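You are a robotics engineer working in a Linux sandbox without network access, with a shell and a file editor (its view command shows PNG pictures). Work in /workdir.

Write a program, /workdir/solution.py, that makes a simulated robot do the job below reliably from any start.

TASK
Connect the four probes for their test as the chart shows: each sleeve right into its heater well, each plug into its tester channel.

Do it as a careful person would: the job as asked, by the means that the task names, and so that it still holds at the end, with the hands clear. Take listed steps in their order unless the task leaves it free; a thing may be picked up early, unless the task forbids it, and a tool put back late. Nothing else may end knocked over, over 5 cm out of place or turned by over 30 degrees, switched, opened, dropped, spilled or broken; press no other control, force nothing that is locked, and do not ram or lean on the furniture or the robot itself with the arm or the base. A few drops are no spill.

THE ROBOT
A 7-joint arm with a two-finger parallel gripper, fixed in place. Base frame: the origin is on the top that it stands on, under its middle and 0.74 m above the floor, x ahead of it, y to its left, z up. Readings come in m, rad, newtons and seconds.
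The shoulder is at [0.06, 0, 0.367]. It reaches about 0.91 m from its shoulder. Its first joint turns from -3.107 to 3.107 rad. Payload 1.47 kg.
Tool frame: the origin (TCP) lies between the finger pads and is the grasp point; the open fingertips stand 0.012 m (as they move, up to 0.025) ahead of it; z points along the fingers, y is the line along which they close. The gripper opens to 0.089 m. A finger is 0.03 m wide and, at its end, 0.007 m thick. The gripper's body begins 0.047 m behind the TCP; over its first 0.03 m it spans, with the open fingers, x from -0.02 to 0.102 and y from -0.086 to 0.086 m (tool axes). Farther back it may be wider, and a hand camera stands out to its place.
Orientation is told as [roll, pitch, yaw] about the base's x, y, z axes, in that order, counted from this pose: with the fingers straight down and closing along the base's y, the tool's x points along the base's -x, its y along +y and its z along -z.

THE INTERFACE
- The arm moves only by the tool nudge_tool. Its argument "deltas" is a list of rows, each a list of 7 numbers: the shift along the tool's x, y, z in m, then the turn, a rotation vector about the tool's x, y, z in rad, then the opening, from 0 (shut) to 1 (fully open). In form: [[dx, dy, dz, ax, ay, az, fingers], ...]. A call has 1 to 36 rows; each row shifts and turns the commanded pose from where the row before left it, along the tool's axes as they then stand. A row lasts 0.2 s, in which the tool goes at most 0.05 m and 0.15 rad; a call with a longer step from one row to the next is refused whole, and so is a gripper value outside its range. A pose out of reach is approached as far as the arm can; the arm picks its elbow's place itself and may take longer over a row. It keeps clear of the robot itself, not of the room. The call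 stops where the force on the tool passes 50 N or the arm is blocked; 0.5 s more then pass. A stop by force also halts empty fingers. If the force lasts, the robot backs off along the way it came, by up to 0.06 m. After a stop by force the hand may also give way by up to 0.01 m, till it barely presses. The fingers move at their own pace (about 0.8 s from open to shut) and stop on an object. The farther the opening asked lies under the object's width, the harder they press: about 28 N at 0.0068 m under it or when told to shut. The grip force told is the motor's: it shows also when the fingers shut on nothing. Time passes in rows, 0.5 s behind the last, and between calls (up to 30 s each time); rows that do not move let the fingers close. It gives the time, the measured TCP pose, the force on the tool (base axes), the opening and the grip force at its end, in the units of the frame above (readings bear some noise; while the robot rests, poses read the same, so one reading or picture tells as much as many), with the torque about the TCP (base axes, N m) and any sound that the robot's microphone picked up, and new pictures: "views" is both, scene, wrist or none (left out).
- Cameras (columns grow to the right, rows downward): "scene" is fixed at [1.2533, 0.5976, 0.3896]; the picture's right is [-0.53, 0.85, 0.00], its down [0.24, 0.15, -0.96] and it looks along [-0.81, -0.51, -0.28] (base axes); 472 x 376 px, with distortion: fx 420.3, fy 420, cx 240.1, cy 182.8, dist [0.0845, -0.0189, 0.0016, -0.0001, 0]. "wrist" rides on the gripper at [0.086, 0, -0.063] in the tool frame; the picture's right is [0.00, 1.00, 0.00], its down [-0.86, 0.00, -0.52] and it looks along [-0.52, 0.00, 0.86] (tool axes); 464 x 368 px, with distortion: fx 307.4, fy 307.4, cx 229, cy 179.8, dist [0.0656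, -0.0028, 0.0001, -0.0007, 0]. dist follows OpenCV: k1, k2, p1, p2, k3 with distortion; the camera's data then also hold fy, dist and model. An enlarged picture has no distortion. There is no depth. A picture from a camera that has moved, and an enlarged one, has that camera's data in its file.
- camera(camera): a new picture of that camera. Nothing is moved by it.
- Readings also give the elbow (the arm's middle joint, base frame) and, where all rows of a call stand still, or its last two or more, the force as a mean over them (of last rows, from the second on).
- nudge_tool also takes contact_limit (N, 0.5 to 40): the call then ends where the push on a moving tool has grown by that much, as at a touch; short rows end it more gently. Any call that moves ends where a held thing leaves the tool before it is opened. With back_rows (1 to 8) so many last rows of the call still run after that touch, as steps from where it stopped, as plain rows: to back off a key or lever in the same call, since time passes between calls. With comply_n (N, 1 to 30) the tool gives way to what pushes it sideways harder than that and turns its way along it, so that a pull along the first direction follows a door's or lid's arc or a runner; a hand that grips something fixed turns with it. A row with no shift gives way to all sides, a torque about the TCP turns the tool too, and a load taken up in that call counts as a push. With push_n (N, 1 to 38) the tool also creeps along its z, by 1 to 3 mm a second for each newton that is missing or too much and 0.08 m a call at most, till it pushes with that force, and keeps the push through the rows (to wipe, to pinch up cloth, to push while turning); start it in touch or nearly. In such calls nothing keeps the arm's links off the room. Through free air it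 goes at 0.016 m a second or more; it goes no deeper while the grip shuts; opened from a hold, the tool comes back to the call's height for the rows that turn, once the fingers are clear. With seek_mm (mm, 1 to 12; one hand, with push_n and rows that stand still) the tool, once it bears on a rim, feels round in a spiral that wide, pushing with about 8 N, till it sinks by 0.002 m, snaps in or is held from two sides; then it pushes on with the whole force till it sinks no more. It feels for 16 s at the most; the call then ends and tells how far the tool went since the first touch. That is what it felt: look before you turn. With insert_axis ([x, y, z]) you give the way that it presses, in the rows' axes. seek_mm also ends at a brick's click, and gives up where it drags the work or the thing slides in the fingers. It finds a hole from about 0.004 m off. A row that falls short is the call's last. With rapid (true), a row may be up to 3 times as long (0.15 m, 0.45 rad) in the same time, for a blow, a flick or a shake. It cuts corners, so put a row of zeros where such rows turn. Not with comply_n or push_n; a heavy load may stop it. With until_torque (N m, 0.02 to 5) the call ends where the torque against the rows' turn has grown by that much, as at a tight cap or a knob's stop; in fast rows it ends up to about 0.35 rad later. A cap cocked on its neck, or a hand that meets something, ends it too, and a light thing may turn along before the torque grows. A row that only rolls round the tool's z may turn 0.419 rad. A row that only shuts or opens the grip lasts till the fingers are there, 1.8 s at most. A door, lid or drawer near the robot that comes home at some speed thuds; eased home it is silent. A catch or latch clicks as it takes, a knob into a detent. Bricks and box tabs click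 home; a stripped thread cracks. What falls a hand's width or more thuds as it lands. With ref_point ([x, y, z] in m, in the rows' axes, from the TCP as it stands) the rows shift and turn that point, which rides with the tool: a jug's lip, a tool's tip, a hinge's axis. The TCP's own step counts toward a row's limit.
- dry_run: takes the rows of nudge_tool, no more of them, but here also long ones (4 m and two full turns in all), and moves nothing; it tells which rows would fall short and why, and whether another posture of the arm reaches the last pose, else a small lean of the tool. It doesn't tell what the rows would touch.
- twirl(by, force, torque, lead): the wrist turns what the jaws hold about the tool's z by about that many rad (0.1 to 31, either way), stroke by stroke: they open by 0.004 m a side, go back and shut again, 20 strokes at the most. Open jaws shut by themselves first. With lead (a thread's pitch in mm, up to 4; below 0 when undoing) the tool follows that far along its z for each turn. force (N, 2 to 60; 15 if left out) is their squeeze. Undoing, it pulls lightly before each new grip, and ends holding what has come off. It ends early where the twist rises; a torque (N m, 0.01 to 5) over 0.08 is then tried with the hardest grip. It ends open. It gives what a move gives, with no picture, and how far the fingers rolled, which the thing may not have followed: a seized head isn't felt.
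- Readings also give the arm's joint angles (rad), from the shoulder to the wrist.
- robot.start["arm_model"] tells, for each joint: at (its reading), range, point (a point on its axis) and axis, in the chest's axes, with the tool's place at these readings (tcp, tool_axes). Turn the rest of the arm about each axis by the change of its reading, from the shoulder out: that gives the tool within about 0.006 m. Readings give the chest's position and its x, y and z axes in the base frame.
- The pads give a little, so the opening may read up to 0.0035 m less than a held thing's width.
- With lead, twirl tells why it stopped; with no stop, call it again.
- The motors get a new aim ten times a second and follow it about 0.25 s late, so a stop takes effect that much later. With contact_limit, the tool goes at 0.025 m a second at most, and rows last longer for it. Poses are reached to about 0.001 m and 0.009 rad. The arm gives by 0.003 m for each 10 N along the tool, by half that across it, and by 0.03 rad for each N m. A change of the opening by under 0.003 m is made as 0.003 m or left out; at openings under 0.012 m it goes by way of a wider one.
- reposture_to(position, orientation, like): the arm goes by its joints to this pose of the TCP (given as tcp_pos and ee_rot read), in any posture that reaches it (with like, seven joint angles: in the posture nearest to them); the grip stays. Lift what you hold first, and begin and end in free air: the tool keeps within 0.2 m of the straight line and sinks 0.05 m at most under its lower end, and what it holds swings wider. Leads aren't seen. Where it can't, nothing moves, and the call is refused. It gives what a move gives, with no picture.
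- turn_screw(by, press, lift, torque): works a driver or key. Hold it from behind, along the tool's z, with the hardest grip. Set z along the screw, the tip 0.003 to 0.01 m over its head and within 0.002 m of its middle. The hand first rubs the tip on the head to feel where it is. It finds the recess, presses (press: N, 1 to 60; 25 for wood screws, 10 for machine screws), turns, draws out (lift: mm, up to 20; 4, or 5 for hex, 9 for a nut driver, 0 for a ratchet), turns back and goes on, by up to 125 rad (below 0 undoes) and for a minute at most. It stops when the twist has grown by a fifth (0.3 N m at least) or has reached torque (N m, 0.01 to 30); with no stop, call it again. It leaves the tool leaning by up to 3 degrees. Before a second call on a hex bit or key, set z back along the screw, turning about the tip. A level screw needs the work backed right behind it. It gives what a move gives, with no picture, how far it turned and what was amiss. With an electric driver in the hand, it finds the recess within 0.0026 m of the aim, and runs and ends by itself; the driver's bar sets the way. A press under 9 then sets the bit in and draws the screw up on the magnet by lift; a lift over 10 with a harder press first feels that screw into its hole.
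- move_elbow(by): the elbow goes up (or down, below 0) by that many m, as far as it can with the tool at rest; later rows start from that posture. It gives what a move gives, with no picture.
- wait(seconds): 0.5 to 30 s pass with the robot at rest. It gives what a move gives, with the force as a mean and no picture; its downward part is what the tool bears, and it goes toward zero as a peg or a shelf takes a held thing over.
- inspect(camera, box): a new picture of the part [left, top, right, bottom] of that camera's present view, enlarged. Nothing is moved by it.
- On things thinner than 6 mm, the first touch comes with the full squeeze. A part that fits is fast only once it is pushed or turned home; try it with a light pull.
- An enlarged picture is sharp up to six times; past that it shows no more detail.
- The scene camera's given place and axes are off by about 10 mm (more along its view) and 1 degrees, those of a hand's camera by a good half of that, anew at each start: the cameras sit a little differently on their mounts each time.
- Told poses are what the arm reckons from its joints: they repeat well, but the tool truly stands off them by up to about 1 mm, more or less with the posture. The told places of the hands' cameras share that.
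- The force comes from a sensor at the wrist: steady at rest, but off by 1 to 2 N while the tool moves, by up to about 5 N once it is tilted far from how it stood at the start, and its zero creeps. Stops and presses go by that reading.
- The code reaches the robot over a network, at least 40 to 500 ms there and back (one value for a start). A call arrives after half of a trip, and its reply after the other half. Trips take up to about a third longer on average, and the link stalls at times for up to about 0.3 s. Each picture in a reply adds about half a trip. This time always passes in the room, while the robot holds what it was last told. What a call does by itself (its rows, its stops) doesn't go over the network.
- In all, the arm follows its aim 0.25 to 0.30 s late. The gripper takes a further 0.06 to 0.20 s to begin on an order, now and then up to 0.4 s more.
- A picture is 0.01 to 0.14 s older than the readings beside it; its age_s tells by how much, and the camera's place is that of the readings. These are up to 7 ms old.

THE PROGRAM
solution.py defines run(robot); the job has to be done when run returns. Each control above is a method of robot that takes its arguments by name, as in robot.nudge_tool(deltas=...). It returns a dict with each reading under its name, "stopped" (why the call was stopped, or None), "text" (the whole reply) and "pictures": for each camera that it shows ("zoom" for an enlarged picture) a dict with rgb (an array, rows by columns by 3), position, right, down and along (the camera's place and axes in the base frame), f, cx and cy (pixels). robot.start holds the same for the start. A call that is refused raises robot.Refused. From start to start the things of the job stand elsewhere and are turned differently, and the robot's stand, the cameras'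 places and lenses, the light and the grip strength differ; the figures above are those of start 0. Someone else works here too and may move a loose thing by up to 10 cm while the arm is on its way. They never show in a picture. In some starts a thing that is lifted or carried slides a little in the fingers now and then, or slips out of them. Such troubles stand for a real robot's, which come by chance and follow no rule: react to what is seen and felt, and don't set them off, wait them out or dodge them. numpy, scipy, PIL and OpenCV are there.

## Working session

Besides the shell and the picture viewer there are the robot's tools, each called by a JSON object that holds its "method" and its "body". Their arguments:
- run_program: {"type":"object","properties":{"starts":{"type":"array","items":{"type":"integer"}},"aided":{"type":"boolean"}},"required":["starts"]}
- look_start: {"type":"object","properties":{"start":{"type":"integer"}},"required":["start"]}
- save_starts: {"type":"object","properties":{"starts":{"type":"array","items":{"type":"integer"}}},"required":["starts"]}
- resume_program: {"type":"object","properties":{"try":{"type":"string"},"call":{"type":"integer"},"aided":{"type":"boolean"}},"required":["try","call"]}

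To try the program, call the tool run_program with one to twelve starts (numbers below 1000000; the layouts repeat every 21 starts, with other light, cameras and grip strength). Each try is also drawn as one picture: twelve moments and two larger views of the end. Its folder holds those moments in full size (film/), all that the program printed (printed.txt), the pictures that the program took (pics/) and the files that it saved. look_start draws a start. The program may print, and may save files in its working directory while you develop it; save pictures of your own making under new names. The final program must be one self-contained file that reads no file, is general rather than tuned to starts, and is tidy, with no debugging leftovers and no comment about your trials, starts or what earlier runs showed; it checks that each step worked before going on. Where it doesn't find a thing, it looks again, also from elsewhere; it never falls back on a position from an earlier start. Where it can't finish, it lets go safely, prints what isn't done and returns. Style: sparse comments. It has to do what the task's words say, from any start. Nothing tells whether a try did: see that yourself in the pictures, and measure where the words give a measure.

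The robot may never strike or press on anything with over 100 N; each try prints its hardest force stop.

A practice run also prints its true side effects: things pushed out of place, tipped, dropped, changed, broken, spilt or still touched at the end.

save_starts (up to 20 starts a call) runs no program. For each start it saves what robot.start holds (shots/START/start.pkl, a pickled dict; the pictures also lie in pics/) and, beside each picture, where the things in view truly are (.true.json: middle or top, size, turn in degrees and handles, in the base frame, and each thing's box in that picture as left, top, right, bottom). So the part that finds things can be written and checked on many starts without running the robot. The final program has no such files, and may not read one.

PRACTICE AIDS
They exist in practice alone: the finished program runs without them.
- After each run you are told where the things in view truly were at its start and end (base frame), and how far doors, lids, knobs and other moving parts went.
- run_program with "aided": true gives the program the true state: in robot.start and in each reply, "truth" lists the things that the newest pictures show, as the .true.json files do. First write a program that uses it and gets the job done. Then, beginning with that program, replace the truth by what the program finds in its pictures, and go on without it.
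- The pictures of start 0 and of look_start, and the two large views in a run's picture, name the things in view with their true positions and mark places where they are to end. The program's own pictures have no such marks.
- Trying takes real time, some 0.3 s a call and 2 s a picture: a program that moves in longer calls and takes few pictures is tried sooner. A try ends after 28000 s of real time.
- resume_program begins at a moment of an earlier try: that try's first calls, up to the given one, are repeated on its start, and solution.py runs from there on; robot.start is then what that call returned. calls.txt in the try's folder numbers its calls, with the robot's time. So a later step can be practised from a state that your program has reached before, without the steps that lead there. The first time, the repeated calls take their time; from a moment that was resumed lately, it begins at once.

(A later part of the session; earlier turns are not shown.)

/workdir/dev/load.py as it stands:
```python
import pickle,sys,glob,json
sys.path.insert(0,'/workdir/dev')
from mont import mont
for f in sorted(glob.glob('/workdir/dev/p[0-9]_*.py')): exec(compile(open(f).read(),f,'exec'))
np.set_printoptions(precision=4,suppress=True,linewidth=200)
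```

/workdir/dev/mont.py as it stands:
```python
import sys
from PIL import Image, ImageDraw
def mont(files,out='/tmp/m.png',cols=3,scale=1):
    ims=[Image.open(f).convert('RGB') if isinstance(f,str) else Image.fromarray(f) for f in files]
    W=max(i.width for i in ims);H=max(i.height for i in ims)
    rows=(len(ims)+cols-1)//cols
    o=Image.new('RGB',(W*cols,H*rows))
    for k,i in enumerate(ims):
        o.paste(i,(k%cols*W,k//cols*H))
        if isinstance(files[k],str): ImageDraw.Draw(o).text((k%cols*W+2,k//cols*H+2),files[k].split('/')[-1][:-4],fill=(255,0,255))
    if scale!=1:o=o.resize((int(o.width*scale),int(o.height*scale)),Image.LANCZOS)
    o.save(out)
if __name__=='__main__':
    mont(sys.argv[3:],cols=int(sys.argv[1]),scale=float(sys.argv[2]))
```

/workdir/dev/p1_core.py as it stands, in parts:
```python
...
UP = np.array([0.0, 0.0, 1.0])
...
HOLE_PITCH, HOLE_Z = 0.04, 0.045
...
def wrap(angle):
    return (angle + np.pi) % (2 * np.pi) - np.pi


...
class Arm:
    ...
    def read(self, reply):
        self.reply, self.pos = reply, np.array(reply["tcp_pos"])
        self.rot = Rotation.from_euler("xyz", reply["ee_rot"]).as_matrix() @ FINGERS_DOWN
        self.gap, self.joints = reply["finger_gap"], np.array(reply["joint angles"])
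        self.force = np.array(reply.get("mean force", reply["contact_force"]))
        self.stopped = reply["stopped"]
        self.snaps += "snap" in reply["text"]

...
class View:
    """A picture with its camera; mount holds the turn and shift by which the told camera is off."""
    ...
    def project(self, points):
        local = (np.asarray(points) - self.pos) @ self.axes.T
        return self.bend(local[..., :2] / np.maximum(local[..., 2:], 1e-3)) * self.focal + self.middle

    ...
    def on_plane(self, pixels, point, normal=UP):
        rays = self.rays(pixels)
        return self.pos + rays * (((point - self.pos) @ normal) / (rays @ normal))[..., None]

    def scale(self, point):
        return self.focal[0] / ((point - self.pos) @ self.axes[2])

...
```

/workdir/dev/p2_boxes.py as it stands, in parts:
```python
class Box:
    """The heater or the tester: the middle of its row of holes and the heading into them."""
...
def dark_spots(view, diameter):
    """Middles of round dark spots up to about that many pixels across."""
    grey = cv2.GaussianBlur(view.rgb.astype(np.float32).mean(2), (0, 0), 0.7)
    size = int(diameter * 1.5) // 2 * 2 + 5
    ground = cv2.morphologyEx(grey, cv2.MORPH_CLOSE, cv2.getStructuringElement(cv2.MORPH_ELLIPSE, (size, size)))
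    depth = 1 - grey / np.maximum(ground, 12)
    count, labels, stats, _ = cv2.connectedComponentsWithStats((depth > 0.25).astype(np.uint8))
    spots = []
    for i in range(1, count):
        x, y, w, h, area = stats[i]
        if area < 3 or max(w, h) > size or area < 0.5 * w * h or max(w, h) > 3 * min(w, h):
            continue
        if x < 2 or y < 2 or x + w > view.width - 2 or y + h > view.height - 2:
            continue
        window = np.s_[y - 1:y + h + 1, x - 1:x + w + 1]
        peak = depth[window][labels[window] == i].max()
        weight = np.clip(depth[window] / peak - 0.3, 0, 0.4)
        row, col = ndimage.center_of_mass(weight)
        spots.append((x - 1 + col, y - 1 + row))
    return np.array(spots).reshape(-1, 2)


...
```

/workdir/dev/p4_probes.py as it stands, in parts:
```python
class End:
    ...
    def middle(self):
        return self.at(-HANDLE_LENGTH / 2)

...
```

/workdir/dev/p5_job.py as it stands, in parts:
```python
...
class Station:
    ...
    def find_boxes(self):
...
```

{"method": "resume_program", "body": {"try": "012_start1", "call": 248, "aided": true}}

```text
start 1: the program ran to its end; ended at 436 s after 25 calls; force stops 2, the hardest at 56 N; side effects: none; picture: runs/014_start1/film.png
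truly, at the start (base frame, m): red probe lead middle [0.438, 0.286, 0.003]; red probe sleeve middle [0.664, 0.264, 0.007], turned 6.0 degrees; red jack plug middle [0.223, 0.308, 0.007], turned 148.0 degrees; blue probe lead middle [0.544, 0.354, 0.003]; blue probe sleeve middle [0.77, 0.349, 0.007], turned -1.0 degrees; blue jack plug middle [0.327, 0.359, 0.007], turned -176.0 degrees; green probe lead middle [0.509, 0.161, 0.003]; green probe sleeve middle [0.734, 0.14, 0.007], turned -2.0 degrees; green jack plug middle [0.293, 0.182, 0.007], turned 172.0 degrees; yellow probe lead middle [0.638, 0.227, 0.003]; yellow probe sleeve middle [0.858, 0.177, 0.007], turned -20.0 degrees; yellow jack plug middle [0.426, 0.274, 0.007], turned 173.0 degrees
truly, at the end (base frame, m): red probe lead middle [0.602, 0.257, 0.014]; red probe sleeve middle [0.73, 0.105, 0.045], turned -124.0 degrees; red jack plug middle [0.4, 0.318, 0.007], turned 79.0 degrees; blue probe lead middle [0.544, 0.354, 0.003]; blue probe sleeve middle [0.77, 0.349, 0.007], turned -1.0 degrees; blue jack plug middle [0.327, 0.359, 0.007], turned -176.0 degrees; green probe lead middle [0.509, 0.161, 0.003]; green probe sleeve middle [0.734, 0.14, 0.007], turned -2.0 degrees; green jack plug middle [0.293, 0.182, 0.007], turned 172.0 degrees; yellow probe lead middle [0.537, 0.225, 0.022]; yellow probe sleeve middle [0.61, 0.104, 0.045], turned 162.0 degrees; yellow jack plug middle [0.47, 0.113, 0.045], turned -103.0 degrees; test chart middle [0.487, -0.161, 0.173], turned -179.0 degrees
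start [ 0.2 -0.2 -2.6] [-0.  -0.  -0.1] [ 3. -4.  2.] [-0.05  0.    0.01] 0 
start [ 0.2 -0.8 -2.8] [-0.  -0.1 -0.2] [-6. -4. -2.] [-0.03  0.    0.01] 0 
s0 [-0.4 -1.3 -0.4] [-0.1 -0.1  0.3] [3. 5. 2.] [0.02 0.02 0.01] 0 
s1 [ 0.4 -0.6  2.9] [ 0.  -0.3  0.1] [ 3. -4.  2.] [-0.03 -0.01  0.02] 0 
s2 [-0.1 -0.9  5.6] [-0.2  0.8 -0.3] [-4. -2. -2.] [-0.06  0.03  0.01] 0 
s3 [ 0.2 -0.9  9.5] [0.  0.4 0. ] [-4. -2. -2.] [-0.03  0.    0.  ] 0 
s4 [ 0.1 -0.7 11.9] [-0.1  0.2 -0.2] [5. 7. 2.] [-0.06  0.    0.01] 0 
s5 [ 0.  -0.8 13.1] [ 0.1  0.5 -2.7] [ 1. -2.  2.] [-0.02  0.05 -0.01] 0 
s6 [ 0.3 -0.6 14. ] [-0.4 -0.3 -4.4] [-2.  3. -5.] [0.02 0.04 0.02] 0 
s7 [-0.  -0.5 19.9] [ 0.2 -0.4 -2.1] [ 1. -6. -2.] [0.08 0.01 0.01] 0 
s8 [ 0.2 -0.8 20.3] [-0.5  0.  -4.4] [-4.  5. -2.] [0.05 0.01 0.03] 0 
s9 [-0.1 -0.7 20.9] [ 0.9  1.3 -6.9] [-4.  0.  3.] [ 0.06  0.05 -0.04] 0 
s10 [ 0.  -0.5 21.7] [-1.1 -1.  -9.5] [-6.  7. -0.] [0.19 0.01 0.05] 0 
s11 [-0.  -0.6 22.2] [  0.4   0.1 -11.3] [-2.  5.  2.] [ 0.16  0.01 -0.01] 0 
s12 [ 0.  -0.5 22.6] [ -0.2   0.1 -13.4] [-2. -4.  3.] [0.23 0.04 0.01] 0 
s13 [ 0.4 -0.5 33.3] [-0.6 -1.1 -6.8] [ 8. -5. -2.] [0.16 0.01 0.03] 1 
    [0.73, 0.105, 0.045] 90
u0 [ 0.3 -0.5 33.3] [ 0.5  1.3 -3.8] [10. -7. -3.] [-0.01  0.01 -0.01] 1 
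u1 [ 0.3 -0.6 33.4] [ 2.1  1.  -2.4] [ 5.  0. -1.] [-0.02  0.08 -0.07] 1 
u2 [ 0.1 -0.6 33.4] [-2.  -2.2  1.1] [5. 4. 4.] [0.08 0.01 0.05] 1 
u3 [ 0.2 -0.7 33.4] [1.4 0.4 1.9] [-2. -5.  0.] [-0.07  0.08 -0.05] 1 
u4 [ 0.2 -0.7 33.4] [-1.7 -0.8 -0.1] [-2.  4.  2.] [-0.02  0.01  0.04] 1 
open [ 0.2 -0.8 34.6] [-0.5 -0.1 -0. ] [-2.  5.  2.] [-0.02  0.01  0.  ] 1 
    [0.73, 0.105, 0.045] 90
```

```bash
cd /workdir; cat > /tmp/t.py <<'EOF'
exec(open('/workdir/dev/load.py').read())
L=pickle.load(open('runs/012_start3/log.pkl','rb'))
ims=[]
for i,l in enumerate(L):
    v=View(l['P'],np.zeros(6)); f=find_boxes(v); im=v.rgb.copy()
    for k,(b,px) in f.items():
        for q in px: cv2.circle(im,(int(q[0]),int(q[1])),7,(255,0,0) if k=='sleeve' else (0,255,0),1)
    print(i,{k:(b.middle[:2].round(3).tolist(),round(np.degrees(wrap(b.heading)))) for k,(b,px) in f.items()}); ims.append(im)
L=pickle.load(open('runs/012_start1/log.pkl','rb'))
ims+= [L[i]['P']['rgb'] for i in (16,17)]
mont(ims,cols=5,scale=0.6)
EOF
python3 /tmp/t.py
```

```text
0 {'plug': ([0.451, 0.052], -90), 'sleeve': ([0.665, 0.049], -90)}
1 {'plug': ([0.45, 0.051], -91)}
2 {}
3 {'plug': ([0.489, 0.052], -90)}
4 {}
5 {'plug': ([0.451, 0.051], -90)}
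6 {'plug': ([0.452, 0.049], -91)}
7 {}
8 {'plug': ([0.448, 0.051], -91)}
9 {'sleeve': ([0.67, 0.051], -90)}
10 {'sleeve': ([0.668, 0.052], -90)}
11 {}
12 {'sleeve': ([0.673, 0.051], -90)}
13 {'sleeve': ([0.671, 0.051], -90)}
14 {'sleeve': ([0.672, 0.049], -91)}
```

View /tmp/m.png

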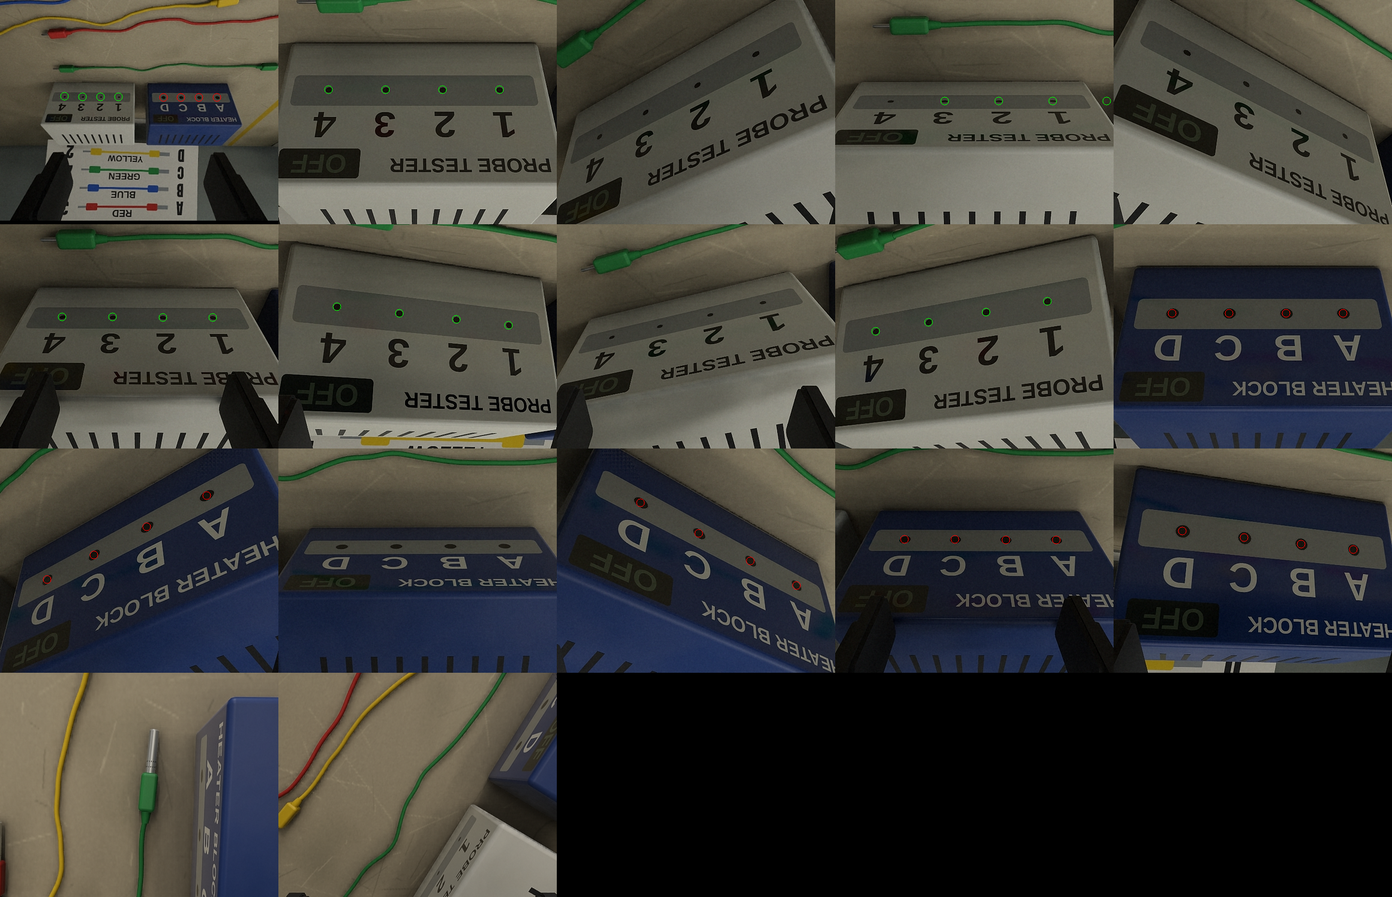

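```bash
cd /workdir; cat > /tmp/t.py <<'EOF'
exec(open('/workdir/dev/load.py').read())
L=pickle.load(open('runs/012_start3/log.pkl','rb'))
for i in (2,3,4,7,11):
    v=View(L[i]['P'],np.zeros(6))
    middle = v.on_plane([v.width / 2, v.height / 2], HOLE_Z * UP)
    px=dark_spots(v,0.011*abs(v.scale(middle))); P=v.on_plane(px,HOLE_Z*UP)
    P=P[np.abs(P[:,1]-0.051)<0.006]; print(i,P[:,:2].round(4).tolist())
    b=Box([0.451 if i<9 else 0.671,0.051,0.045],-np.pi/2)
    g=cv2.GaussianBlur(v.rgb.astype(np.float32).mean(2),(0,0),0.7)
    for h in v.project(b.holes):
        x,y=h.astype(int); w=g[max(0,y-8):y+9,max(0,x-8):x+9]; print('   ',round(float(w.min())),round(float(np.median(w))),end='')
    print()
EOF
python3 /tmp/t.py
```

```text
2 [[0.5294, 0.0561], [0.5221, 0.0526], [0.5115, 0.0549], [0.5206, 0.0474], [0.5167, 0.0487], [0.511, 0.0519], [0.5182, 0.0467], [0.5198, 0.0453], [0.5188, 0.0456], [0.515, 0.0474], [0.5094, 0.0499], [0.5125, 0.0474], [0.4978, 0.052], [0.5001, 0.0519], [0.506, 0.0462], [0.5005, 0.0474], [0.499, 0.0458], [0.4806, 0.0519], [0.4747, 0.0537], [0.4796, 0.0494], [0.4841, 0.0465], [0.474, 0.0518], [0.477, 0.0481], [0.4698, 0.0491], [0.4623, 0.0524], [0.4676, 0.0486], [0.4706, 0.0465], [0.4613, 0.0512], [0.4519, 0.0556], [0.4673, 0.0452], [0.4535, 0.0518], [0.4595, 0.0473], [0.4449, 0.0554], [0.4469, 0.0525], [0.4574, 0.0452], [0.4444, 0.0527], [0.4411, 0.0525], [0.4482, 0.0471], [0.4433, 0.0494], [0.4465, 0.047], [0.4393, 0.0513], [0.4479, 0.0452], [0.4363, 0.0507], [0.4373, 0.0456], [0.4201, 0.055], [0.4232, 0.0506], [0.4215, 0.0506], [0.424, 0.0462], [0.4156, 0.0508], [0.4078, 0.0525], [0.4036, 0.0535], [0.4091, 0.0502], [0.4005, 0.0537], [0.3852, 0.0459]]
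    54 56    9 53    8 51    15 50
3 [[0.4749, 0.0555], [0.486, 0.0554], [0.489, 0.0554], [0.4913, 0.0554], [0.5057, 0.0553], [0.5272, 0.0551], [0.4417, 0.0537], [0.4493, 0.0534], [0.4514, 0.0536], [0.393, 0.0522], [0.4244, 0.0531], [0.4312, 0.0519], [0.4444, 0.0521], [0.4555, 0.0524], [0.4695, 0.0516], [0.5077, 0.0514], [0.5458, 0.0512], [0.4417, 0.0509], [0.4537, 0.0511], [0.3701, 0.0493], [0.4005, 0.051], [0.4019, 0.0499], [0.4038, 0.0499], [0.4495, 0.0488], [0.4076, 0.0489], [0.4448, 0.0488], [0.41, 0.0475], [0.4559, 0.048], [0.4588, 0.048], [0.4765, 0.0478], [0.5264, 0.0467], [0.3782, 0.0473], [0.4034, 0.0471], [0.4345, 0.0469], [0.443, 0.0469], [0.4458, 0.0468], [0.4567, 0.0468], [0.4738, 0.0466], [0.4838, 0.0466], [0.4868, 0.0468], [0.5201, 0.0463]]
    25 69    21 64    17 61    16 59
4 [[0.3559, 0.0547], [0.3583, 0.0523], [0.3758, 0.0466], [0.376, 0.0452], [0.3771, 0.0452], [0.3826, 0.049], [0.3787, 0.0457], [0.389, 0.0518], [0.3876, 0.0499], [0.3829, 0.0452], [0.4032, 0.0528], [0.4131, 0.0562], [0.4134, 0.0541], [0.4156, 0.0554], [0.4166, 0.0535], [0.4048, 0.0451], [0.4118, 0.0487], [0.4155, 0.0502], [0.4123, 0.0457], [0.4187, 0.0501], [0.4213, 0.0514], [0.4248, 0.0538], [0.416, 0.0453], [0.422, 0.0492], [0.4262, 0.0521], [0.4195, 0.0459], [0.4275, 0.0496], [0.4294, 0.0504], [0.4258, 0.0474], [0.4253, 0.0456], [0.4284, 0.0472], [0.4332, 0.0483], [0.4496, 0.0552], [0.4481, 0.0539], [0.4701, 0.0557], [0.4679, 0.0539], [0.4637, 0.0498], [0.4633, 0.0484], [0.4817, 0.0521], [0.4739, 0.0461], [0.4834, 0.0524], [0.4861, 0.0485], [0.4891, 0.0486], [0.5063, 0.057], [0.4985, 0.0518], [0.4991, 0.0529], [0.4971, 0.0499], [0.5244, 0.054], [0.5276, 0.0523]]
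    23 68    20 66    17 63    55 59
7 [[0.5089, 0.0553], [0.5198, 0.0526], [0.5278, 0.0509], [0.4991, 0.0567], [0.5194, 0.0496], [0.5216, 0.0495], [0.5268, 0.0478], [0.5064, 0.0511], [0.4851, 0.0529], [0.5106, 0.0467], [0.49, 0.0526], [0.483, 0.053], [0.4873, 0.0498], [0.4894, 0.0493], [0.4949, 0.048], [0.483, 0.0505], [0.4845, 0.0483], [0.4689, 0.0513], [0.4807, 0.0466], [0.4831, 0.0459], [0.475, 0.0468], [0.4525, 0.0507], [0.437, 0.0532], [0.439, 0.0518], [0.4438, 0.0494], [0.4223, 0.0518], [0.4283, 0.0491], [0.4066, 0.0537], [0.3838, 0.0533], [0.3795, 0.0502], [0.356, 0.0475]]
    22 68    13 63    14 59    12 58
11 [[0.5865, 0.0567], [0.6509, 0.0517], [0.6892, 0.0515], [0.7274, 0.0513], [0.6126, 0.0519], [0.5777, 0.0484], [0.58, 0.0467]]
    24 67    19 63    18 60    19 61
```

```bash
cd /workdir; python3 - <<'EOF'
s=open('dev/p2_boxes.py').read()
s=s.replace("mean(2), (0, 0), 0.7)","mean(2), (0, 0), max(0.7, diameter / 22))")
s=s.replace("if area < 3 or max","if area < max(3, 0.012 * diameter ** 2) or max")
open('dev/p2_boxes.py','w').write(s)
EOF
ls runs/011_start12 runs/011_start12/pics | head -30
cat > /tmp/t.py <<'EOF'
exec(open('/workdir/dev/load.py').read())
for r in ('012_start3','012_start1'):
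  L=pickle.load(open(f'runs/{r}/log.pkl','rb'))
  for i,l in enumerate(L[:15 if r[-1]=='3' else 11]):
    v=View(l['P'],np.zeros(6)); f=find_boxes(v)
    middle = v.on_plane([v.width / 2, v.height / 2], HOLE_Z * UP); d=0.011*abs(v.scale(middle))
    print(i,round(d),len(dark_spots(v,d)),{k:(b.middle[:2].round(3).tolist(),round(np.degrees(wrap(b.heading)))) for k,(b,px) in f.items()})
EOF
python3 /tmp/t.py
```

```text
runs/011_start12:
calls.txt
film
film.png
log.pkl
log.txt
pics
printed.txt
solution.py

runs/011_start12/pics:
000_scene.json
000_scene.png
000_wrist.json
000_wrist.png
004_wrist.json
004_wrist.png
007_wrist.json
007_wrist.png
009_zoom.json
009_zoom.png
012_zoom.json
012_zoom.png
014_zoom.json
014_zoom.png
016_zoom.json
016_zoom.png
019_zoom.json
019_zoom.png
021_zoom.json
0 8 73 {'plug': ([0.451, 0.052], -90), 'sleeve': ([0.665, 0.049], -90)}
1 25 16 {'plug': ([0.45, 0.051], -91)}
2 30 16 {'plug': ([0.448, 0.052], -91)}
3 26 17 {'plug': ([0.45, 0.052], -90)}
4 30 17 {'plug': ([0.453, 0.051], -91)}
5 23 35 {'plug': ([0.451, 0.051], -90)}
6 24 18 {'plug': ([0.452, 0.049], -91)}
7 25 23 {'plug': ([0.45, 0.051], -90)}
8 27 16 {'plug': ([0.448, 0.051], -91)}
9 25 21 {'sleeve': ([0.67, 0.051], -90)}
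10 30 22 {'sleeve': ([0.668, 0.052], -90)}
11 26 14 {}
12 30 22 {'sleeve': ([0.673, 0.051], -90)}
13 23 36 {'sleeve': ([0.671, 0.051], -90)}
14 25 23 {'sleeve': ([0.672, 0.049], -91)}
0 8 59 {'plug': ([0.45, 0.105], -90), 'sleeve': ([0.668, 0.104], -90)}
1 25 13 {'plug': ([0.449, 0.104], -90)}
2 30 11 {'plug': ([0.448, 0.105], -90)}
3 26 16 {'plug': ([0.45, 0.105], -90)}
4 30 13 {'plug': ([0.451, 0.104], -90)}
5 23 14 {'plug': ([0.45, 0.104], -90)}
6 25 22 {'sleeve': ([0.669, 0.104], -90)}
7 30 18 {'sleeve': ([0.668, 0.105], -90)}
8 26 16 {}
9 30 20 {'sleeve': ([0.671, 0.104], -90)}
10 23 24 {'sleeve': ([0.67, 0.104], -90)}
```

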